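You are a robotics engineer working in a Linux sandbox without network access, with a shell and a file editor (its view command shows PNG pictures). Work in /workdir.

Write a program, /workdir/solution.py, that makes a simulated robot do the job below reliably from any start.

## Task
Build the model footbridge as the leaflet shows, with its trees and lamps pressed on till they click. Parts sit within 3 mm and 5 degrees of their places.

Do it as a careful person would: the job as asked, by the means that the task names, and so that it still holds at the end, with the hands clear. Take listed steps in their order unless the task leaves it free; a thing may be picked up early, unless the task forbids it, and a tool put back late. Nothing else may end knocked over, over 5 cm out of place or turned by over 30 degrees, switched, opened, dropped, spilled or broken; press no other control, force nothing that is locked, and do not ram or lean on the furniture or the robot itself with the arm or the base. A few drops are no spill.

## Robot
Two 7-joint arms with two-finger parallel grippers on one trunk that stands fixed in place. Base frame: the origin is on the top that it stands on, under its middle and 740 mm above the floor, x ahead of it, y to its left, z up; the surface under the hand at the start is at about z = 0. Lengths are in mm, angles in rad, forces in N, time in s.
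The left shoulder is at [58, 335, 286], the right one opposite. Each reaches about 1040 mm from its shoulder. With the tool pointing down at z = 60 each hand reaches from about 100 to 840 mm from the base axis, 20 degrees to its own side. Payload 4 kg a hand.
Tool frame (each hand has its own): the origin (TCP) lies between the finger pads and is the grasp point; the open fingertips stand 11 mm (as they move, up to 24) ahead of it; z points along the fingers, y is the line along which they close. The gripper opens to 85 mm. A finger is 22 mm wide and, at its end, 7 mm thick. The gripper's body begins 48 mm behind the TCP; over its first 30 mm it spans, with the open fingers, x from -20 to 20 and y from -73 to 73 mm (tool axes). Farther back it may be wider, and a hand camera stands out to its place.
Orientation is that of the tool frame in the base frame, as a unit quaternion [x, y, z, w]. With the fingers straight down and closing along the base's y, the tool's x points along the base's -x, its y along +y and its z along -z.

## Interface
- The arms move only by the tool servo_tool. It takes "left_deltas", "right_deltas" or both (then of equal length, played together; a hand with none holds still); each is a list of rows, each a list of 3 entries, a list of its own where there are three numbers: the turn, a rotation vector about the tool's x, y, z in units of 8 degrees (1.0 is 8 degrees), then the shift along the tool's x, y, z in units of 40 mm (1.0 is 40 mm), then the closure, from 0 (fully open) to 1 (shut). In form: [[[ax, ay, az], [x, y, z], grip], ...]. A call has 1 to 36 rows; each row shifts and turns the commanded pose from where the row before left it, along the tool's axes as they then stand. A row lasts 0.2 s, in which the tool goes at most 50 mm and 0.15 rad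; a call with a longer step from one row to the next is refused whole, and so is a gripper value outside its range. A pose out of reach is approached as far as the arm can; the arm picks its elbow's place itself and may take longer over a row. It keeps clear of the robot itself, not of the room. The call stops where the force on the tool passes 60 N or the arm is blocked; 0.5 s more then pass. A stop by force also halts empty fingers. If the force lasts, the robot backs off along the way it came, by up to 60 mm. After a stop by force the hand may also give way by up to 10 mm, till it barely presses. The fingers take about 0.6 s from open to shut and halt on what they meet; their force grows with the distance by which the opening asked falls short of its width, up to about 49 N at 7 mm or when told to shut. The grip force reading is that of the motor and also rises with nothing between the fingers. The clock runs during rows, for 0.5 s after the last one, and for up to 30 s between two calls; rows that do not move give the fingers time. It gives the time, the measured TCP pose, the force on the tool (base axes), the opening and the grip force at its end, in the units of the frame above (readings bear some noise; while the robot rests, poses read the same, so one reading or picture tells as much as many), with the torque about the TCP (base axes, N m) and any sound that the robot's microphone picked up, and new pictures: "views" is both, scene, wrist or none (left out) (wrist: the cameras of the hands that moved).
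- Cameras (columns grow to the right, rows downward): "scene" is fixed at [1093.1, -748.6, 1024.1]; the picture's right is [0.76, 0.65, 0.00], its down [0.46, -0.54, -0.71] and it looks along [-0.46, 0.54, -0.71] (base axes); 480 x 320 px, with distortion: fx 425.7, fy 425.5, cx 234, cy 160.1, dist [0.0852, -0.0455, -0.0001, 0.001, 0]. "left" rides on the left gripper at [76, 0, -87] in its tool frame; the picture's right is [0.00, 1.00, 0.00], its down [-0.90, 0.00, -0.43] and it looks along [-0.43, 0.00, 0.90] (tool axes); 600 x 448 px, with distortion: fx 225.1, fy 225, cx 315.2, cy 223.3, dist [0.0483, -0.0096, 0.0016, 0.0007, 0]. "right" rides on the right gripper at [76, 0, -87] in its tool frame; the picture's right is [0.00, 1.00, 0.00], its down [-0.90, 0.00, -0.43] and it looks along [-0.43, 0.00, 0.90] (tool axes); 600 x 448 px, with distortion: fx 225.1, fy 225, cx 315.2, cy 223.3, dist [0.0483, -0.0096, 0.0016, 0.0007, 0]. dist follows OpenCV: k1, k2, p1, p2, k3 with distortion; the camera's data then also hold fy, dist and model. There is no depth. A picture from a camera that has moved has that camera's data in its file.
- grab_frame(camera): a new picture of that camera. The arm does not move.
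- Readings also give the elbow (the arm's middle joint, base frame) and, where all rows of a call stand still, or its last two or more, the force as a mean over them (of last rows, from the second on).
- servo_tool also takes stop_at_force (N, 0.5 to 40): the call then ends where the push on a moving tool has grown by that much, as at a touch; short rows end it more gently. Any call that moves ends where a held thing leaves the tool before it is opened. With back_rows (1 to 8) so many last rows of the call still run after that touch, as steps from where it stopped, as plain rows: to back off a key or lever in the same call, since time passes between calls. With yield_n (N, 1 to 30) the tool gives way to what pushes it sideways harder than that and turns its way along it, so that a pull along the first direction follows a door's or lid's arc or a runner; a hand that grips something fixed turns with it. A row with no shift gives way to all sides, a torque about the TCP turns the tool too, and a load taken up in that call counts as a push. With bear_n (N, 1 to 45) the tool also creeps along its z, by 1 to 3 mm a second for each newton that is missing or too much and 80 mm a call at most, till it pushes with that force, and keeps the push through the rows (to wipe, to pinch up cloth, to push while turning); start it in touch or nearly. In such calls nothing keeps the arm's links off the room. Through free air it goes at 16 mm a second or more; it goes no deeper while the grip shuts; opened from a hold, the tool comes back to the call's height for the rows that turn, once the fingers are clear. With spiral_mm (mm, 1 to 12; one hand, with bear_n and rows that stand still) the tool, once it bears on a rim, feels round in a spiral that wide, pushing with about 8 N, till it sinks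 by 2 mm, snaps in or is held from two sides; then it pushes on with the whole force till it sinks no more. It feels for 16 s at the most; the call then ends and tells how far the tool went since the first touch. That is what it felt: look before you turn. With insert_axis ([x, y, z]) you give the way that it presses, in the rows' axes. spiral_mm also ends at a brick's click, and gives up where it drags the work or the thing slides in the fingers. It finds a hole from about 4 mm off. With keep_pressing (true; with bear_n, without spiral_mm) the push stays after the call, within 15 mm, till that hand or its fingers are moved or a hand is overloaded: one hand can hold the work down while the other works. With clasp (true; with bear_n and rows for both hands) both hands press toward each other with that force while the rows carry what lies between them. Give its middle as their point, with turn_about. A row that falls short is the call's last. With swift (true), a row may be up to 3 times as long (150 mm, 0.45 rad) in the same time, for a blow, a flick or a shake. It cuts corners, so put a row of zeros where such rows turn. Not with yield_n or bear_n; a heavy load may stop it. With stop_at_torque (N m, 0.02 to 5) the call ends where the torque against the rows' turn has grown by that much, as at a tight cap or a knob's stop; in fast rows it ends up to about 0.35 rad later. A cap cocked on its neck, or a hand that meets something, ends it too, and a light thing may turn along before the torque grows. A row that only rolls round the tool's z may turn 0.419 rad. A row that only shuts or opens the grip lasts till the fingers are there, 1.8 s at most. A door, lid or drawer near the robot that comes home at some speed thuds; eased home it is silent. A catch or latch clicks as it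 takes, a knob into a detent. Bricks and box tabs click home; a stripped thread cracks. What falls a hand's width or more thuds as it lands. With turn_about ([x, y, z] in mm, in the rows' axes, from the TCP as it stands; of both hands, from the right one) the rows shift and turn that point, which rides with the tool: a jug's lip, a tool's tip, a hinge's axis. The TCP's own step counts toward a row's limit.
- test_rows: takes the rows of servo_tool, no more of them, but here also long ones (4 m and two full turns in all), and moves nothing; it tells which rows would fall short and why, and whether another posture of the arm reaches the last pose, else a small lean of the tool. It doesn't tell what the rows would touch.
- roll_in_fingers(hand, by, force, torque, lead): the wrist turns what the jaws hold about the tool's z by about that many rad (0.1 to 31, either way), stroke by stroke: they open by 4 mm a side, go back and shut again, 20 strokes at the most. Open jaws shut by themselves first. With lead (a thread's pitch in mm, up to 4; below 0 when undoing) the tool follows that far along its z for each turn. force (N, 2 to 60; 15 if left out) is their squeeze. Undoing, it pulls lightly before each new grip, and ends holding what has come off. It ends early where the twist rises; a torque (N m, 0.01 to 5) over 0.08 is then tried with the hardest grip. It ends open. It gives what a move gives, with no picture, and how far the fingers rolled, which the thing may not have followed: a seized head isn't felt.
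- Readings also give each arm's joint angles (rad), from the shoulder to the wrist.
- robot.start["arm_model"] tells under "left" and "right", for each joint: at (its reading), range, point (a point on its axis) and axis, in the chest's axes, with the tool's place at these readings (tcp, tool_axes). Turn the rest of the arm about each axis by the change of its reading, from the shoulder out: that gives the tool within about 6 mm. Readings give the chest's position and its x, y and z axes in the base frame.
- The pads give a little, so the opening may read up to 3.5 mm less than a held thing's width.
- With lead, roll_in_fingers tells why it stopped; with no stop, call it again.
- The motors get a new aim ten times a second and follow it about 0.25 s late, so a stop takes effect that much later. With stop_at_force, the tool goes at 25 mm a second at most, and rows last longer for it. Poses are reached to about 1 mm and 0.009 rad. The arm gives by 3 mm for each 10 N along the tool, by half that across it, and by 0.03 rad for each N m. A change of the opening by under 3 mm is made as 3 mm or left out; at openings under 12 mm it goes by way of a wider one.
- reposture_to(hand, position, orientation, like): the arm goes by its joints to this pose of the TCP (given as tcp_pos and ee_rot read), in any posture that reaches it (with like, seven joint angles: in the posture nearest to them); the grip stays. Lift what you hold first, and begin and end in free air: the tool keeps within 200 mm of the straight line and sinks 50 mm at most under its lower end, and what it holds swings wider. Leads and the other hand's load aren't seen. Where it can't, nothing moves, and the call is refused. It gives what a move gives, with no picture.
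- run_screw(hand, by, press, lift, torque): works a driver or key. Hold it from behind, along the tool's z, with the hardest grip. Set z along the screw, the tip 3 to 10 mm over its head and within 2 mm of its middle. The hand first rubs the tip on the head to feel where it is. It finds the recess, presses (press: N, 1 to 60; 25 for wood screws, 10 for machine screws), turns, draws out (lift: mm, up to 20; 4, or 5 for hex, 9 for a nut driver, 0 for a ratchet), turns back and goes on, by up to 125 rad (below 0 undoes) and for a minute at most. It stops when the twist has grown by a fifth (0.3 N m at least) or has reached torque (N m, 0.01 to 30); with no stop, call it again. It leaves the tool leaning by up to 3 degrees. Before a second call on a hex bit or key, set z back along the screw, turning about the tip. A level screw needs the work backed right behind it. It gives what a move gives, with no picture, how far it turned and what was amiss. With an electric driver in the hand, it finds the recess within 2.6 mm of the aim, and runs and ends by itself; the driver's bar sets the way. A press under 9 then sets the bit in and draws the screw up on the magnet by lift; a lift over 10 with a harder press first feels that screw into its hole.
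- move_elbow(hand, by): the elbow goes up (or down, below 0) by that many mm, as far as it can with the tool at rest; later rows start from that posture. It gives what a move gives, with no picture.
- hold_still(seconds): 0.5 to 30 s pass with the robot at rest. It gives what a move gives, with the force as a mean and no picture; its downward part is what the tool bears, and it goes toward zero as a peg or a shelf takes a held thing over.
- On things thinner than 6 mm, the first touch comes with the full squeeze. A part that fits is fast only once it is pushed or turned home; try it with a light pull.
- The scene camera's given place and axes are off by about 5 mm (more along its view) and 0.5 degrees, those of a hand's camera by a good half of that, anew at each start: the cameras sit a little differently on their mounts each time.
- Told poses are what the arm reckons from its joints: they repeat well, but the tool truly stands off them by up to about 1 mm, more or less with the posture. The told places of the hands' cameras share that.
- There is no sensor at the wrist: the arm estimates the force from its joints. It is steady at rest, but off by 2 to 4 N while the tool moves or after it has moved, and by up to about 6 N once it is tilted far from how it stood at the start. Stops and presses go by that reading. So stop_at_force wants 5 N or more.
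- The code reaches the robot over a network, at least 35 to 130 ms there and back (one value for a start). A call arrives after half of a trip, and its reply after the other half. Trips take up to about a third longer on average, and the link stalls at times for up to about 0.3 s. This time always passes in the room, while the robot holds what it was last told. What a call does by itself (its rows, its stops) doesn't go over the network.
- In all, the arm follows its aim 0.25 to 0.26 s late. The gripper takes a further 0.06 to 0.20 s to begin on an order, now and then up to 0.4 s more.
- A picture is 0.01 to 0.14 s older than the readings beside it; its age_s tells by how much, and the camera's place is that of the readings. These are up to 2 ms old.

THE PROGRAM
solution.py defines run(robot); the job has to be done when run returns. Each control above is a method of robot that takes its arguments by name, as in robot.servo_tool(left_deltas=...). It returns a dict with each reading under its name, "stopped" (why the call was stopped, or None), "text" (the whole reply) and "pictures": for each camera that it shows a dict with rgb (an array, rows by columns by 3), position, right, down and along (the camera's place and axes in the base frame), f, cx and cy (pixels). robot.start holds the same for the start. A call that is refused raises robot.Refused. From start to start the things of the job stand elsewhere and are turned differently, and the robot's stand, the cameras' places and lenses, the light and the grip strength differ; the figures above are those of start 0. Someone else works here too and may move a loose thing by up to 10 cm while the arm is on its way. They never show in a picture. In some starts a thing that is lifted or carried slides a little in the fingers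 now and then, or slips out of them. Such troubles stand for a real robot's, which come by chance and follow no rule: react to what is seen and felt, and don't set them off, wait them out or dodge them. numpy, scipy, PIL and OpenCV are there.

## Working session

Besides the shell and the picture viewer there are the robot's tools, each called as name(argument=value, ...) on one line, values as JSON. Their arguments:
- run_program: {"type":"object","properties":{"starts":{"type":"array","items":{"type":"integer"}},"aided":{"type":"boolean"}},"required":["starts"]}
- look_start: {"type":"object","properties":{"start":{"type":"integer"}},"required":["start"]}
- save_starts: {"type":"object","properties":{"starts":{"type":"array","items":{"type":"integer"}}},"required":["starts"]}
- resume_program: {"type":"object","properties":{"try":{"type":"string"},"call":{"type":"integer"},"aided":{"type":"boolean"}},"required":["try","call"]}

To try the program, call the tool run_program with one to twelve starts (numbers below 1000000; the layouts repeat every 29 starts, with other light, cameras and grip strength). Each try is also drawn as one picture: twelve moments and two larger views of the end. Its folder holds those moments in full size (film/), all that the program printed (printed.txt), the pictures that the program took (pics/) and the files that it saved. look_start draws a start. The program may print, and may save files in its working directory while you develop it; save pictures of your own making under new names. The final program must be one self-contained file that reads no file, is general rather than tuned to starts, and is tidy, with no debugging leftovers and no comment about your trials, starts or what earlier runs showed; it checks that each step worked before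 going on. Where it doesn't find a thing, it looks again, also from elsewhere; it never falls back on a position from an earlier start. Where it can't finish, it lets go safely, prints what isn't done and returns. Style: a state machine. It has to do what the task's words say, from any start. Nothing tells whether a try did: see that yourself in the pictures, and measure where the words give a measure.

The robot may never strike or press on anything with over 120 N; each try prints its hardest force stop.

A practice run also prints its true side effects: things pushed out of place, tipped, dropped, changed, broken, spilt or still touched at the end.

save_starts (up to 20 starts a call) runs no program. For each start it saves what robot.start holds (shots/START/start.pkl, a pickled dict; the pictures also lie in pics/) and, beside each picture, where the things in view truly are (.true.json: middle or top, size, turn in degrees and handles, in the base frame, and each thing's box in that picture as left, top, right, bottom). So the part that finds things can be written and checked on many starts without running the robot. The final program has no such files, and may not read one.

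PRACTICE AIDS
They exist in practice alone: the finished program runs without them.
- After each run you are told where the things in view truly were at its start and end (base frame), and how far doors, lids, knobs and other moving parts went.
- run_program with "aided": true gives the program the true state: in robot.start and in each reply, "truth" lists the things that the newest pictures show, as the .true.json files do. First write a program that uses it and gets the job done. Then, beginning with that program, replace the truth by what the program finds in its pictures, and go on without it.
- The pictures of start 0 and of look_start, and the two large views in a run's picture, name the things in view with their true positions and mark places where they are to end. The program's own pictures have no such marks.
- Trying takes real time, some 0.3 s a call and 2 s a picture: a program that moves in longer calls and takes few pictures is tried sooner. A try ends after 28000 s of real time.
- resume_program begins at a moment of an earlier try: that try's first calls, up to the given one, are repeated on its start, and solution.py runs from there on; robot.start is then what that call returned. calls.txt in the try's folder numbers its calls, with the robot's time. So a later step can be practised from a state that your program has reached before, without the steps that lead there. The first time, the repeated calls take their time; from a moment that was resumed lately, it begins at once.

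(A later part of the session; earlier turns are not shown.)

run_program(starts=[249,250,251,252,254,255,256,257,258,259,260,261])

```text
start 249: the program ran to its end; ended at 876 s after 496 calls; force stops 0; side effects: none; picture: runs/032_start249/film.png
truly, at the start (base frame, mm): bridge baseboard middle [459.0, -164.0, 25.0], turned 90.0 degrees; bridge deck middle [614.0, -165.0, 20.0], turned 90.0 degrees; bridge pier middle [529.0, 101.0, 36.0], turned 90.0 degrees; bridge stair middle [545.0, 277.0, 17.0], turned -4.0 degrees; bridge truss middle [508.0, -474.0, 55.0], turned 180.0 degrees; bridge pier middle [555.0, 162.0, 36.0], turned -173.0 degrees; bridge stair middle [416.0, 223.0, 38.0], turned -60.0 degrees; bridge truss middle [508.0, -529.0, 55.0], turned 180.0 degrees; cross beam middle [670.0, -460.0, 17.0], turned 178.0 degrees; cross beam middle [572.0, -327.0, 17.0], turned 116.0 degrees; cross beam middle [608.0, -425.0, 17.0], turned 90.0 degrees; model street lamp middle [629.0, 10.0, 54.0], turned 90.0 degrees; model tree middle [447.0, 136.0, 27.0], turned 62.0 degrees; model street lamp middle [629.0, 65.0, 54.0], turned 90.0 degrees; model tree middle [345.0, 99.0, 18.0], turned -160.0 degrees; bridge project board middle [529.0, -164.0, 11.0], turned 90.0 degrees
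truly, at the end (base frame, mm): bridge baseboard middle [459.0, -165.0, 25.0], turned 90.0 degrees; bridge deck middle [458.0, -164.0, 72.0], turned 90.0 degrees; bridge pier middle [459.0, -269.0, 52.0], turned 90.0 degrees; bridge stair middle [459.0, -322.0, 54.0], turned 90.0 degrees; bridge truss middle [436.0, -164.0, 111.0], turned -90.0 degrees; bridge pier middle [458.0, -59.0, 52.0], turned 90.0 degrees; bridge stair middle [459.0, -8.0, 54.0], turned -90.0 degrees; bridge truss middle [481.0, -164.0, 111.0], turned -90.0 degrees; cross beam middle [459.0, -233.0, 149.0], turned -90.0 degrees; cross beam middle [459.0, -164.0, 149.0], turned 90.0 degrees; cross beam middle [458.0, -94.0, 149.0], turned 89.0 degrees; model street lamp middle [511.0, -335.0, 70.0], turned 94.0 degrees; model tree middle [406.0, -5.0, 73.0], turned 68.0 degrees; model street lamp middle [512.0, 5.0, 70.0], turned 90.0 degrees; model tree middle [405.0, -325.0, 73.0], turned -79.0 degrees; orange t-shirt middle [180.0, -644.0, 39.0], its own corners (two of the hem, then the upper outer ends) [[185.0, -563.0, 6.0], [203.0, -639.0, 5.0], [82.0, -660.0, 5.0], [253.0, -583.0, 7.0]], the middle of its top edge [128.0, -736.0, 6.0], 17% lying open
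Setback: the pier slid in the fingers
Setback: the cross beam slid in the fingers
Setback: the cross beam stood on a rim
Setback: the cross beam slid in the fingers
The footbridge is built.

start 250: the program ran to its end; ended at 972 s after 501 calls; force stops 0; side effects: none; picture: runs/032_start250/film.png
truly, at the start (base frame, mm): bridge baseboard middle [455.0, -70.0, 25.0], turned 90.0 degrees; bridge deck middle [610.0, -70.0, 20.0], turned 90.0 degrees; bridge pier middle [525.0, 195.0, 36.0], turned 90.0 degrees; bridge stair middle [331.0, 328.0, 31.0], turned 11.0 degrees; bridge truss middle [505.0, -380.0, 55.0], turned -180.0 degrees; bridge pier middle [564.0, 265.0, 36.0], turned -39.0 degrees; bridge stair middle [321.0, 272.0, 27.0], turned 56.0 degrees; bridge truss middle [505.0, -435.0, 55.0], turned -180.0 degrees; cross beam middle [354.0, -159.0, 5.0], turned -177.0 degrees; cross beam middle [662.0, -367.0, 17.0], turned 27.0 degrees; cross beam middle [441.0, -341.0, 17.0], turned 53.0 degrees; model street lamp middle [625.0, 105.0, 54.0], turned 90.0 degrees; model tree middle [448.0, 193.0, 27.0], turned -119.0 degrees; model street lamp middle [625.0, 160.0, 54.0], turned 90.0 degrees; model tree middle [487.0, 316.0, 27.0], turned -176.0 degrees; bridge project board middle [525.0, -70.0, 11.0], turned 90.0 degrees
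truly, at the end (base frame, mm): bridge baseboard middle [454.0, -70.0, 25.0], turned 90.0 degrees; bridge deck middle [455.0, -70.0, 72.0], turned 90.0 degrees; bridge pier middle [454.0, 35.0, 52.0], turned 90.0 degrees; bridge stair middle [454.0, -226.0, 54.0], turned 90.0 degrees; bridge truss middle [477.0, -69.0, 111.0], turned -90.0 degrees; bridge pier middle [454.0, -175.0, 52.0], turned -90.0 degrees; bridge stair middle [455.0, 88.0, 54.0], turned -90.0 degrees; bridge truss middle [432.0, -69.0, 111.0], turned -90.0 degrees; cross beam middle [455.0, -139.0, 149.0], turned -90.0 degrees; cross beam middle [455.0, -70.0, 149.0], turned 90.0 degrees; cross beam middle [455.0, 1.0, 149.0], turned 90.0 degrees; model street lamp middle [507.0, -240.0, 70.0], turned 97.0 degrees; model tree middle [401.0, 90.0, 73.0], turned -100.0 degrees; model street lamp middle [508.0, 100.0, 70.0], turned 90.0 degrees; model tree middle [401.0, -230.0, 73.0], turned 87.0 degrees; orange t-shirt middle [180.0, -544.0, 39.0], its own corners (two of the hem, then the upper outer ends) [[185.0, -463.0, 6.0], [203.0, -539.0, 5.0], [82.0, -560.0, 5.0], [253.0, -483.0, 7.0]], the middle of its top edge [128.0, -636.0, 6.0], 17% lying open
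Setback: the stair isn't where it was
Setback: the stair wasn't reached
Setback: the stair wasn't reached
Setback: the stair wasn't reached
Setback: the stair wasn't reached
Setback: the stair wasn't reached
Setback: the stair wasn't reached
Setback: the stair wasn't reached
Setback: the stair wasn't reached
Setback: the stair wasn't reached
Setback: the stair wasn't reached
Setback: the truss stood on a rim
Setback: the truss slid in the fingers
The footbridge is built.

start 251: the program ran to its end; ended at 1048 s after 544 calls; force stops 0; side effects: none; picture: runs/032_start251/film.png
truly, at the start (base frame, mm): bridge baseboard middle [405.0, -70.0, 25.0], turned 90.0 degrees; bridge deck middle [560.0, -70.0, 20.0], turned 90.0 degrees; bridge pier middle [521.0, 186.0, 36.0], turned 153.0 degrees; bridge stair middle [620.0, 217.0, 38.0], turned 173.0 degrees; bridge truss middle [455.0, -380.0, 55.0], turned -180.0 degrees; bridge pier middle [523.0, 298.0, 36.0], turned 150.0 degrees; bridge stair middle [519.0, 377.0, 26.0], turned -179.0 degrees; bridge truss middle [455.0, -435.0, 55.0], turned -180.0 degrees; cross beam middle [555.0, -238.0, 17.0], turned 90.0 degrees; cross beam middle [361.0, -340.0, 17.0], turned 52.0 degrees; cross beam middle [572.0, -342.0, 17.0], turned 105.0 degrees; model street lamp middle [575.0, 105.0, 54.0], turned 90.0 degrees; model tree middle [628.0, 162.0, 27.0], turned -123.0 degrees; model street lamp middle [575.0, 160.0, 54.0], turned 90.0 degrees; model tree middle [291.0, 250.0, 18.0], turned -104.0 degrees; bridge leaflet middle [185.0, 20.0, 133.0], turned 86.0 degrees
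truly, at the end (base frame, mm): bridge baseboard middle [405.0, -70.0, 25.0], turned 90.0 degrees; bridge deck middle [405.0, -70.0, 72.0], turned 90.0 degrees; bridge pier middle [405.0, -175.0, 52.0], turned 90.0 degrees; bridge stair middle [404.0, 87.0, 54.0], turned -90.0 degrees; bridge truss middle [427.0, -70.0, 111.0], turned -90.0 degrees; bridge pier middle [405.0, 35.0, 52.0], turned 90.0 degrees; bridge stair middle [405.0, -227.0, 54.0], turned 90.0 degrees; bridge truss middle [383.0, -70.0, 111.0], turned -90.0 degrees; cross beam middle [405.0, -139.0, 149.0], turned 90.0 degrees; cross beam middle [405.0, 0.0, 149.0], turned 90.0 degrees; cross beam middle [406.0, -70.0, 149.0], turned 90.0 degrees; model street lamp middle [458.0, 100.0, 70.0], turned 90.0 degrees; model tree middle [352.0, 90.0, 73.0], turned 3.0 degrees; model street lamp middle [457.0, -240.0, 70.0], turned 77.0 degrees; model tree middle [351.0, -230.0, 73.0], turned -58.0 degrees; orange t-shirt middle [130.0, -544.0, 39.0], its own corners (two of the hem, then the upper outer ends) [[135.0, -463.0, 6.0], [153.0, -539.0, 5.0], [32.0, -560.0, 5.0], [203.0, -483.0, 7.0]], the middle of its top edge [77.0, -636.0, 6.0], 17% lying open
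Setback: the deck slid in the fingers
Setback: the tree slid in the fingers
Setback: the tree slipped out
The footbridge is built.

start 252: the program ran to its end; ended at 425 s after 228 calls; force stops 0; side effects: none; picture: runs/032_start252/film.png
truly, at the start (base frame, mm): bridge baseboard middle [455.0, -70.0, 25.0], turned 90.0 degrees; bridge deck middle [610.0, -70.0, 20.0], turned 90.0 degrees; bridge pier middle [497.0, 194.0, 36.0], turned 40.0 degrees; bridge stair middle [427.0, 370.0, 17.0], turned 5.0 degrees; bridge truss middle [505.0, -380.0, 55.0], turned -180.0 degrees; bridge pier middle [572.0, 194.0, 36.0], turned 52.0 degrees; bridge stair middle [323.0, 268.0, 17.0], turned -104.0 degrees; bridge truss middle [505.0, -435.0, 55.0], turned -180.0 degrees; cross beam middle [651.0, -294.0, 17.0], turned -144.0 degrees; cross beam middle [341.0, -134.0, 5.0], turned 179.0 degrees; cross beam middle [560.0, -307.0, 17.0], turned 125.0 degrees; model street lamp middle [625.0, 105.0, 54.0], turned 90.0 degrees; model tree middle [604.0, 258.0, 27.0], turned 57.0 degrees; model street lamp middle [625.0, 160.0, 54.0], turned 90.0 degrees; model tree middle [651.0, 356.0, 15.0], turned 7.0 degrees; bridge project board middle [525.0, -70.0, 11.0], turned 90.0 degrees
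truly, at the end (base frame, mm): bridge baseboard middle [455.0, -70.0, 25.0], turned 90.0 degrees; bridge deck middle [455.0, -69.0, 72.0], turned 90.0 degrees; bridge pier middle [455.0, 35.0, 52.0], turned -90.0 degrees; bridge stair middle [455.0, 87.0, 54.0], turned -90.0 degrees; bridge truss middle [505.0, -380.0, 55.0], turned -180.0 degrees; bridge pier middle [455.0, -175.0, 52.0], turned -90.0 degrees; bridge stair middle [578.0, -167.0, 29.0], turned 89.0 degrees; bridge truss middle [505.0, -435.0, 55.0], turned -180.0 degrees; cross beam middle [651.0, -294.0, 17.0], turned -144.0 degrees; cross beam middle [415.0, -320.0, 17.0], turned 90.0 degrees; cross beam middle [560.0, -307.0, 17.0], turned 125.0 degrees; model street lamp middle [625.0, 105.0, 54.0], turned 90.0 degrees; model tree middle [603.0, 261.0, 27.0], turned 108.0 degrees; model street lamp middle [625.0, 160.0, 54.0], turned 90.0 degrees; model tree middle [651.0, 356.0, 15.0], turned 7.0 degrees; orange t-shirt middle [180.0, -544.0, 39.0], its own corners (two of the hem, then the upper outer ends) [[185.0, -463.0, 6.0], [203.0, -539.0, 5.0], [82.0, -560.0, 5.0], [253.0, -483.0, 7.0]], the middle of its top edge [128.0, -636.0, 6.0], 17% lying open
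Setback: the pier slid in the fingers
Setback: the stair wasn't reached
Setback: the stair wasn't reached
Setback: the stair wasn't reached
Setback: the stair wasn't reached
Setback: the stair wasn't reached
Setback: the stair wasn't reached
Setback: the stair wasn't reached
Setback: the stair wasn't reached
Setback: the stair wasn't reached
Setback: the stair wasn't reached
Setback: the stair wasn't reached
Setback: the stair wasn't reached
Setback: the stair wasn't reached
Setback: the stair wasn't reached
Not in place: stair, truss, truss, cross beam, cross beam, cross beam, tree, tree, lamp, lamp

start 254: the program ran to its end; ended at 1217 s after 626 calls; force stops 0; side effects: none; picture: runs/032_start254/film.png
truly, at the start (base frame, mm): bridge baseboard middle [455.0, -70.0, 25.0], turned 90.0 degrees; bridge deck middle [610.0, -70.0, 20.0], turned 90.0 degrees; bridge pier middle [514.0, 180.0, 36.0], turned -112.0 degrees; bridge stair middle [341.0, 267.0, 32.0], turned -9.0 degrees; bridge truss middle [505.0, -380.0, 55.0], turned 180.0 degrees; bridge pier middle [576.0, 294.0, 36.0], turned -97.0 degrees; bridge stair middle [354.0, 339.0, 34.0], turned 149.0 degrees; bridge truss middle [505.0, -435.0, 55.0], turned 180.0 degrees; cross beam middle [409.0, -329.0, 17.0], turned -58.0 degrees; cross beam middle [651.0, -320.0, 17.0], turned 41.0 degrees; cross beam middle [478.0, -323.0, 17.0], turned 49.0 degrees; model street lamp middle [625.0, 105.0, 54.0], turned 90.0 degrees; model tree middle [478.0, 371.0, 15.0], turned 51.0 degrees; model street lamp middle [625.0, 160.0, 54.0], turned 90.0 degrees; model tree middle [670.0, 378.0, 15.0], turned 21.0 degrees; bridge leaflet middle [212.0, -38.0, 133.0], turned 92.0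 degrees
truly, at the end (base frame, mm): bridge baseboard middle [454.0, -70.0, 25.0], turned 90.0 degrees; bridge deck middle [455.0, -70.0, 72.0], turned 90.0 degrees; bridge pier middle [455.0, 35.0, 52.0], turned 90.0 degrees; bridge stair middle [454.0, -227.0, 54.0], turned 90.0 degrees; bridge truss middle [478.0, -69.0, 111.0], turned -90.0 degrees; bridge pier middle [455.0, -175.0, 52.0], turned 90.0 degrees; bridge stair middle [455.0, 87.0, 54.0], turned -90.0 degrees; bridge truss middle [433.0, -69.0, 111.0], turned -90.0 degrees; cross beam middle [455.0, -69.0, 149.0], turned -90.0 degrees; cross beam middle [456.0, 1.0, 149.0], turned 90.0 degrees; cross beam middle [456.0, -140.0, 149.0], turned 90.0 degrees; model street lamp middle [507.0, -240.0, 70.0], turned 90.0 degrees; model tree middle [401.0, -230.0, 73.0], turned -35.0 degrees; model street lamp middle [508.0, 100.0, 70.0], turned 90.0 degrees; model tree middle [402.0, 90.0, 73.0], turned -130.0 degrees; orange t-shirt middle [180.0, -544.0, 39.0], its own corners (two of the hem, then the upper outer ends) [[185.0, -463.0, 6.0], [203.0, -539.0, 5.0], [82.0, -560.0, 5.0], [253.0, -483.0, 7.0]], the middle of its top edge [127.0, -636.0, 6.0], 17% lying open
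Setback: the stair isn't where it was
Setback: the stair slipped out
Setback: the stair slid in the fingers
Setback: the stair slid in the fingers
Setback: things have moved
Setback: the stair isn't where it was
Setback: the truss slid in the fingers
Setback: the tree didn't stay
The footbridge is built.

start 255: the program ran to its end; ended at 1037 s after 565 calls; force stops 0; side effects: none; picture: runs/032_start255/film.png
truly, at the start (base frame, mm): bridge baseboard middle [455.0, -70.0, 25.0], turned 90.0 degrees; bridge deck middle [610.0, -70.0, 20.0], turned 90.0 degrees; bridge pier middle [557.0, 185.0, 36.0], turned -157.0 degrees; bridge stair middle [442.0, 252.0, 38.0], turned -43.0 degrees; bridge truss middle [505.0, -380.0, 55.0], turned -180.0 degrees; bridge pier middle [546.0, 284.0, 36.0], turned 143.0 degrees; bridge stair middle [446.0, 389.0, 17.0], turned -28.0 degrees; bridge truss middle [505.0, -435.0, 55.0], turned -180.0 degrees; cross beam middle [512.0, -308.0, 17.0], turned 92.0 degrees; cross beam middle [432.0, -326.0, 17.0], turned -121.0 degrees; cross beam middle [666.0, -288.0, 17.0], turned 46.0 degrees; model street lamp middle [625.0, 105.0, 54.0], turned 90.0 degrees; model tree middle [324.0, 272.0, 15.0], turned -148.0 degrees; model street lamp middle [625.0, 160.0, 54.0], turned 90.0 degrees; model tree middle [655.0, 300.0, 27.0], turned 91.0 degrees; bridge project board middle [525.0, -70.0, 11.0], turned 90.0 degrees
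truly, at the end (base frame, mm): bridge baseboard middle [455.0, -70.0, 25.0], turned 90.0 degrees; bridge deck middle [454.0, -70.0, 72.0], turned 90.0 degrees; bridge pier middle [455.0, 35.0, 52.0], turned -90.0 degrees; bridge stair middle [455.0, 87.0, 54.0], turned -90.0 degrees; bridge truss middle [477.0, -70.0, 111.0], turned -90.0 degrees; bridge pier middle [455.0, -175.0, 52.0], turned 90.0 degrees; bridge stair middle [455.0, -227.0, 54.0], turned 90.0 degrees; bridge truss middle [432.0, -70.0, 111.0], turned -90.0 degrees; cross beam middle [455.0, -69.0, 149.0], turned 90.0 degrees; cross beam middle [455.0, -140.0, 149.0], turned -90.0 degrees; cross beam middle [454.0, 1.0, 149.0], turned 90.0 degrees; model street lamp middle [508.0, 100.0, 70.0], turned 90.0 degrees; model tree middle [402.0, 90.0, 73.0], turned -149.0 degrees; model street lamp middle [508.0, -240.0, 70.0], turned 25.0 degrees; model tree middle [402.0, -230.0, 73.0], turned 81.0 degrees; orange t-shirt middle [180.0, -544.0, 39.0], its own corners (two of the hem, then the upper outer ends) [[185.0, -463.0, 6.0], [203.0, -539.0, 5.0], [82.0, -560.0, 5.0], [253.0, -483.0, 7.0]], the middle of its top edge [127.0, -636.0, 6.0], 17% lying open
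Setback: the pier slipped out
Setback: the truss slid in the fingers
Setback: the tree slipped out
Setback: the tree slid in the fingers
The footbridge is built.

start 256: the program ran to its end; ended at 863 s after 470 calls; force stops 0; side effects: none; picture: runs/032_start256/film.png
truly, at the start (base frame, mm): bridge baseboard middle [476.0, -125.0, 25.0], turned 96.0 degrees; bridge deck middle [610.0, -120.0, 20.0], turned 90.0 degrees; bridge pier middle [549.0, 134.0, 36.0], turned -39.0 degrees; bridge stair middle [691.0, 316.0, 26.0], turned -143.0 degrees; bridge truss middle [505.0, -430.0, 55.0], turned -180.0 degrees; bridge pier middle [510.0, 209.0, 36.0], turned 43.0 degrees; bridge stair middle [535.0, 306.0, 32.0], turned 156.0 degrees; bridge truss middle [505.0, -485.0, 55.0], turned -180.0 degrees; cross beam middle [673.0, -181.0, 17.0], turned 23.0 degrees; cross beam middle [678.0, -264.0, 17.0], turned 33.0 degrees; cross beam middle [622.0, -355.0, 17.0], turned 173.0 degrees; model street lamp middle [625.0, 55.0, 54.0], turned 90.0 degrees; model tree middle [425.0, 324.0, 15.0], turned 78.0 degrees; model street lamp middle [625.0, 110.0, 54.0], turned 90.0 degrees; model tree middle [583.0, 239.0, 27.0], turned -177.0 degrees; bridge leaflet middle [222.0, -14.0, 133.0], turned 89.0 degrees
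truly, at the end (base frame, mm): bridge baseboard middle [475.0, -125.0, 25.0], turned 96.0 degrees; bridge deck middle [476.0, -125.0, 72.0], turned 96.0 degrees; bridge pier middle [464.0, -21.0, 52.0], turned -84.0 degrees; bridge stair middle [458.0, 32.0, 54.0], turned -84.0 degrees; bridge truss middle [454.0, -127.0, 111.0], turned -84.0 degrees; bridge pier middle [486.0, -229.0, 52.0], turned 96.0 degrees; bridge stair middle [492.0, -281.0, 54.0], turned 96.0 degrees; bridge truss middle [498.0, -123.0, 111.0], turned -84.0 degrees; cross beam middle [476.0, -125.0, 149.0], turned 96.0 degrees; cross beam middle [483.0, -195.0, 149.0], turned 96.0 degrees; cross beam middle [468.0, -55.0, 149.0], turned -84.0 degrees; model street lamp middle [546.0, -288.0, 70.0], turned 30.0 degrees; model tree middle [439.0, -290.0, 73.0], turned -19.0 degrees; model street lamp middle [510.0, 50.0, 70.0], turned 90.0 degrees; model tree middle [405.0, 28.0, 73.0], turned -123.0 degrees; orange t-shirt middle [180.0, -594.0, 39.0], its own corners (two of the hem, then the upper outer ends) [[185.0, -513.0, 6.0], [203.0, -589.0, 5.0], [82.0, -610.0, 5.0], [253.0, -533.0, 7.0]], the middle of its top edge [128.0, -686.0, 6.0], 17% lying open
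Setback: the pier stood on a rim
The footbridge is built.

start 257: the program ran to its end; ended at 900 s after 480 calls; force stops 0; side effects: none; picture: runs/032_start257/film.png
truly, at the start (base frame, mm): bridge baseboard middle [447.0, -153.0, 25.0], turned -86.0 degrees; bridge deck middle [610.0, -70.0, 20.0], turned 90.0 degrees; bridge pier middle [525.0, 195.0, 36.0], turned 90.0 degrees; bridge stair middle [629.0, 360.0, 32.0], turned 40.0 degrees; bridge truss middle [505.0, -380.0, 55.0], turned -180.0 degrees; bridge pier middle [525.0, 275.0, 36.0], turned 90.0 degrees; bridge stair middle [383.0, 208.0, 38.0], turned -60.0 degrees; bridge truss middle [505.0, -435.0, 55.0], turned -180.0 degrees; cross beam middle [673.0, -152.0, 17.0], turned -9.0 degrees; cross beam middle [575.0, -279.0, 17.0], turned -79.0 degrees; cross beam middle [638.0, -253.0, 17.0], turned 4.0 degrees; model street lamp middle [625.0, 105.0, 54.0], turned 90.0 degrees; model tree middle [385.0, 374.0, 15.0], turned 160.0 degrees; model street lamp middle [625.0, 160.0, 54.0], turned 90.0 degrees; model tree middle [671.0, 170.0, 27.0], turned 163.0 degrees; bridge leaflet middle [237.0, -66.0, 133.0], turned 90.0 degrees
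truly, at the end (base frame, mm): bridge baseboard middle [447.0, -153.0, 25.0], turned -87.0 degrees; bridge deck middle [446.0, -153.0, 72.0], turned 93.0 degrees; bridge pier middle [440.0, -48.0, 52.0], turned 93.0 degrees; bridge stair middle [455.0, -309.0, 54.0], turned 93.0 degrees; bridge truss middle [424.0, -154.0, 111.0], turned -87.0 degrees; bridge pier middle [453.0, -258.0, 52.0], turned 93.0 degrees; bridge stair middle [437.0, 3.0, 54.0], turned -86.0 degrees; bridge truss middle [468.0, -151.0, 111.0], turned -87.0 degrees; cross beam middle [442.0, -83.0, 149.0], turned 93.0 degrees; cross beam middle [447.0, -153.0, 149.0], turned -87.0 degrees; cross beam middle [451.0, -223.0, 149.0], turned 93.0 degrees; model street lamp middle [404.0, -326.0, 70.0], turned 90.0 degrees; model tree middle [509.0, -310.0, 73.0], turned -34.0 degrees; model street lamp middle [384.0, 13.0, 70.0], turned 90.0 degrees; model tree middle [490.0, 10.0, 73.0], turned 138.0 degrees; orange t-shirt middle [180.0, -544.0, 39.0], its own corners (two of the hem, then the upper outer ends) [[185.0, -463.0, 6.0], [203.0, -539.0, 5.0], [82.0, -560.0, 5.0], [253.0, -483.0, 7.0]], the middle of its top edge [127.0, -636.0, 6.0], 17% lying open
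The footbridge is built.

start 258: the program ran to its end; ended at 882 s after 489 calls; force stops 0; side effects: none; picture: runs/032_start258/film.png
truly, at the start (base frame, mm): bridge baseboard middle [457.0, -65.0, 25.0], turned 91.0 degrees; bridge deck middle [580.0, -113.0, 20.0], turned -90.0 degrees; bridge pier middle [523.0, 201.0, 36.0], turned 91.0 degrees; bridge stair middle [472.0, 351.0, 34.0], turned 110.0 degrees; bridge truss middle [511.0, -374.0, 55.0], turned -179.0 degrees; bridge pier middle [506.0, 260.0, 36.0], turned 46.0 degrees; bridge stair middle [582.0, 362.0, 32.0], turned 161.0 degrees; bridge truss middle [512.0, -429.0, 55.0], turned -179.0 degrees; cross beam middle [450.0, -325.0, 17.0], turned -47.0 degrees; cross beam middle [595.0, -321.0, 17.0], turned 146.0 degrees; cross beam middle [673.0, -177.0, 17.0], turned 162.0 degrees; model street lamp middle [624.0, 112.0, 54.0], turned 91.0 degrees; model tree middle [675.0, 312.0, 27.0], turned 174.0 degrees; model street lamp middle [623.0, 167.0, 54.0], turned 91.0 degrees; model tree middle [673.0, 152.0, 27.0], turned -67.0 degrees; bridge leaflet middle [223.0, -59.0, 133.0], turned 83.0 degrees
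truly, at the end (base frame, mm): bridge baseboard middle [457.0, -65.0, 25.0], turned 91.0 degrees; bridge deck middle [457.0, -65.0, 72.0], turned -89.0 degrees; bridge pier middle [458.0, -170.0, 52.0], turned 91.0 degrees; bridge stair middle [455.0, 91.0, 54.0], turned -89.0 degrees; bridge truss middle [479.0, -64.0, 111.0], turned -89.0 degrees; bridge pier middle [455.0, 39.0, 52.0], turned -89.0 degrees; bridge stair middle [460.0, -222.0, 54.0], turned 91.0 degrees; bridge truss middle [434.0, -65.0, 111.0], turned -89.0 degrees; cross beam middle [458.0, -134.0, 149.0], turned -89.0 degrees; cross beam middle [456.0, 6.0, 149.0], turned -89.0 degrees; cross beam middle [457.0, -65.0, 149.0], turned -89.0 degrees; model street lamp middle [512.0, -235.0, 70.0], turned -1.0 degrees; model tree middle [401.0, 94.0, 73.0], turned -133.0 degrees; model street lamp middle [507.0, 105.0, 70.0], turned 91.0 degrees; model tree middle [406.0, -226.0, 73.0], turned 177.0 degrees; orange t-shirt middle [180.0, -544.0, 39.0], its own corners (two of the hem, then the upper outer ends) [[185.0, -463.0, 6.0], [203.0, -539.0, 5.0], [82.0, -560.0, 5.0], [253.0, -483.0, 7.0]], the middle of its top edge [127.0, -636.0, 6.0], 17% lying open
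Setback: the tree slid in the fingers
Setback: the tree stood on a rim
The footbridge is built.

start 259: the program ran to its end; ended at 982 s after 516 calls; force stops 0; side effects: none; picture: runs/032_start259/film.png
truly, at the start (base frame, mm): bridge baseboard middle [455.0, -70.0, 25.0], turned 90.0 degrees; bridge deck middle [610.0, -70.0, 20.0], turned 90.0 degrees; bridge pier middle [525.0, 195.0, 36.0], turned 90.0 degrees; bridge stair middle [415.0, 253.0, 38.0], turned 77.0 degrees; bridge truss middle [505.0, -380.0, 55.0], turned -180.0 degrees; bridge pier middle [550.0, 278.0, 36.0], turned 168.0 degrees; bridge stair middle [315.0, 331.0, 17.0], turned -77.0 degrees; bridge truss middle [505.0, -435.0, 55.0], turned -180.0 degrees; cross beam middle [672.0, -228.0, 17.0], turned -109.0 degrees; cross beam middle [678.0, -359.0, 17.0], turned -156.0 degrees; cross beam middle [516.0, -302.0, 17.0], turned -88.0 degrees; model street lamp middle [625.0, 105.0, 54.0], turned 90.0 degrees; model tree middle [547.0, 460.0, 15.0], turned 75.0 degrees; model street lamp middle [625.0, 160.0, 54.0], turned 90.0 degrees; model tree middle [643.0, 279.0, 27.0], turned 36.0 degrees; bridge leaflet middle [217.0, -3.0, 133.0], turned 81.0 degrees
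truly, at the end (base frame, mm): bridge baseboard middle [455.0, -70.0, 25.0], turned 90.0 degrees; bridge deck middle [455.0, -70.0, 72.0], turned 90.0 degrees; bridge pier middle [455.0, 35.0, 52.0], turned 90.0 degrees; bridge stair middle [455.0, 87.0, 54.0], turned -90.0 degrees; bridge truss middle [478.0, -69.0, 111.0], turned -90.0 degrees; bridge pier middle [455.0, -175.0, 52.0], turned 90.0 degrees; bridge stair middle [455.0, -227.0, 54.0], turned 90.0 degrees; bridge truss middle [433.0, -69.0, 111.0], turned -90.0 degrees; cross beam middle [456.0, -69.0, 149.0], turned -89.0 degrees; cross beam middle [455.0, 0.0, 149.0], turned -89.0 degrees; cross beam middle [456.0, -139.0, 149.0], turned -89.0 degrees; model street lamp middle [508.0, 100.0, 70.0], turned 90.0 degrees; model tree middle [402.0, 90.0, 73.0], turned -30.0 degrees; model street lamp middle [508.0, -240.0, 70.0], turned 90.0 degrees; model tree middle [402.0, -230.0, 73.0], turned 99.0 degrees; orange t-shirt middle [180.0, -544.0, 39.0], its own corners (two of the hem, then the upper outer ends) [[185.0, -463.0, 6.0], [203.0, -539.0, 5.0], [82.0, -560.0, 5.0], [253.0, -483.0, 7.0]], the middle of its top edge [128.0, -636.0, 6.0], 17% lying open
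Setback: the stair isn't where it was
The footbridge is built.

start 260: the program ran to its end; ended at 1579 s after 1069 calls; force stops 0; side effects: none; picture: runs/032_start260/film.png
truly, at the start (base frame, mm): bridge baseboard middle [450.0, -68.0, 25.0], turned 89.0 degrees; bridge deck middle [605.0, -70.0, 20.0], turned 89.0 degrees; bridge pier middle [576.0, 237.0, 36.0], turned -138.0 degrees; bridge stair middle [613.0, 380.0, 26.0], turned -31.0 degrees; bridge truss middle [497.0, -378.0, 55.0], turned 179.0 degrees; bridge pier middle [493.0, 277.0, 36.0], turned 158.0 degrees; bridge stair middle [390.0, 296.0, 38.0], turned -25.0 degrees; bridge truss middle [497.0, -433.0, 55.0], turned 179.0 degrees; cross beam middle [416.0, -322.0, 17.0], turned 91.0 degrees; cross beam middle [598.0, -284.0, 17.0], turned 89.0 degrees; cross beam middle [626.0, -330.0, 17.0], turned -106.0 degrees; model street lamp middle [622.0, 105.0, 54.0], turned 89.0 degrees; model tree middle [538.0, 362.0, 15.0], turned 97.0 degrees; model street lamp middle [623.0, 160.0, 54.0], turned 89.0 degrees; model tree middle [673.0, 269.0, 27.0], turned -77.0 degrees; bridge leaflet middle [229.0, -26.0, 133.0], turned 92.0 degrees
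truly, at the end (base frame, mm): bridge baseboard middle [450.0, -68.0, 25.0], turned 89.0 degrees; bridge deck middle [501.0, -71.0, 53.0], turned 89.0 degrees; bridge pier middle [449.0, -173.0, 52.0], turned 89.0 degrees; bridge stair middle [613.0, 380.0, 26.0], turned -31.0 degrees; bridge truss middle [497.0, -378.0, 55.0], turned 179.0 degrees; bridge pier middle [451.0, 37.0, 52.0], turned 89.0 degrees; bridge stair middle [390.0, 296.0, 38.0], turned -25.0 degrees; bridge truss middle [497.0, -433.0, 55.0], turned 179.0 degrees; cross beam middle [416.0, -322.0, 17.0], turned 91.0 degrees; cross beam middle [598.0, -284.0, 17.0], turned 89.0 degrees; cross beam middle [626.0, -330.0, 17.0], turned -106.0 degrees; model street lamp middle [622.0, 105.0, 54.0], turned 89.0 degrees; model tree middle [538.0, 362.0, 15.0], turned 97.0 degrees; model street lamp middle [623.0, 160.0, 54.0], turned 89.0 degrees; model tree middle [675.0, 268.0, 27.0], turned -39.0 degrees; orange t-shirt middle [180.0, -544.0, 39.0], its own corners (two of the hem, then the upper outer ends) [[185.0, -463.0, 6.0], [203.0, -539.0, 5.0], [82.0, -560.0, 5.0], [253.0, -483.0, 7.0]], the middle of its top edge [127.0, -636.0, 6.0], 17% lying open
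Setback: the pier slipped out
Setback: the pier slipped out
Setback: the pier slid in the fingers
Setback: the deck slipped out
Setback: no deck is to be had
Setback: no deck is to be had
Setback: no deck is to be had
Setback: no deck is to be had
Setback: no deck is to be had
Setback: no deck is to be had
Setback: no deck is to be had
Setback: no deck is to be had
Setback: no deck is to be had
Setback: no deck is to be had
Not in place: deck, stair, stair, truss, truss, cross beam, cross beam, cross beam, tree, tree, lamp, lamp

start 261: the program ran to its end; ended at 974 s after 530 calls; force stops 0; side effects: none; picture: runs/032_start261/film.png
truly, at the start (base frame, mm): bridge baseboard middle [455.0, -70.0, 25.0], turned 90.0 degrees; bridge deck middle [610.0, -70.0, 20.0], turned 90.0 degrees; bridge pier middle [506.0, 213.0, 36.0], turned -174.0 degrees; bridge stair middle [311.0, 221.0, 17.0], turned 60.0 degrees; bridge truss middle [505.0, -380.0, 55.0], turned -180.0 degrees; bridge pier middle [519.0, 297.0, 36.0], turned 95.0 degrees; bridge stair middle [399.0, 366.0, 31.0], turned 45.0 degrees; bridge truss middle [505.0, -435.0, 55.0], turned -180.0 degrees; cross beam middle [673.0, -346.0, 17.0], turned -24.0 degrees; cross beam middle [405.0, -334.0, 17.0], turned 140.0 degrees; cross beam middle [531.0, -298.0, 17.0], turned 94.0 degrees; model street lamp middle [625.0, 105.0, 54.0], turned 90.0 degrees; model tree middle [459.0, 194.0, 27.0], turned 166.0 degrees; model street lamp middle [625.0, 160.0, 54.0], turned 90.0 degrees; model tree middle [549.0, 355.0, 17.0], turned 95.0 degrees; bridge leaflet middle [242.0, -61.0, 133.0], turned 89.0 degrees
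truly, at the end (base frame, mm): bridge baseboard middle [454.0, -70.0, 25.0], turned 90.0 degrees; bridge deck middle [454.0, -69.0, 72.0], turned 90.0 degrees; bridge pier middle [455.0, 35.0, 52.0], turned 90.0 degrees; bridge stair middle [454.0, -227.0, 54.0], turned 90.0 degrees; bridge truss middle [477.0, -69.0, 111.0], turned -90.0 degrees; bridge pier middle [454.0, -175.0, 52.0], turned 90.0 degrees; bridge stair middle [455.0, 87.0, 54.0], turned -90.0 degrees; bridge truss middle [432.0, -69.0, 111.0], turned -90.0 degrees; cross beam middle [454.0, -69.0, 149.0], turned 91.0 degrees; cross beam middle [455.0, -139.0, 149.0], turned 90.0 degrees; cross beam middle [455.0, 1.0, 149.0], turned 90.0 degrees; model street lamp middle [507.0, -240.0, 70.0], turned 91.0 degrees; model tree middle [402.0, 90.0, 73.0], turned 37.0 degrees; model street lamp middle [508.0, 100.0, 70.0], turned 90.0 degrees; model tree middle [401.0, -230.0, 73.0], turned 81.0 degrees; orange t-shirt middle [180.0, -544.0, 39.0], its own corners (two of the hem, then the upper outer ends) [[185.0, -463.0, 6.0], [203.0, -539.0, 5.0], [82.0, -560.0, 5.0], [253.0, -483.0, 7.0]], the middle of its top edge [128.0, -636.0, 6.0], 17% lying open
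Setback: the pier slipped out
Setback: things have moved
The footbridge is built.
```

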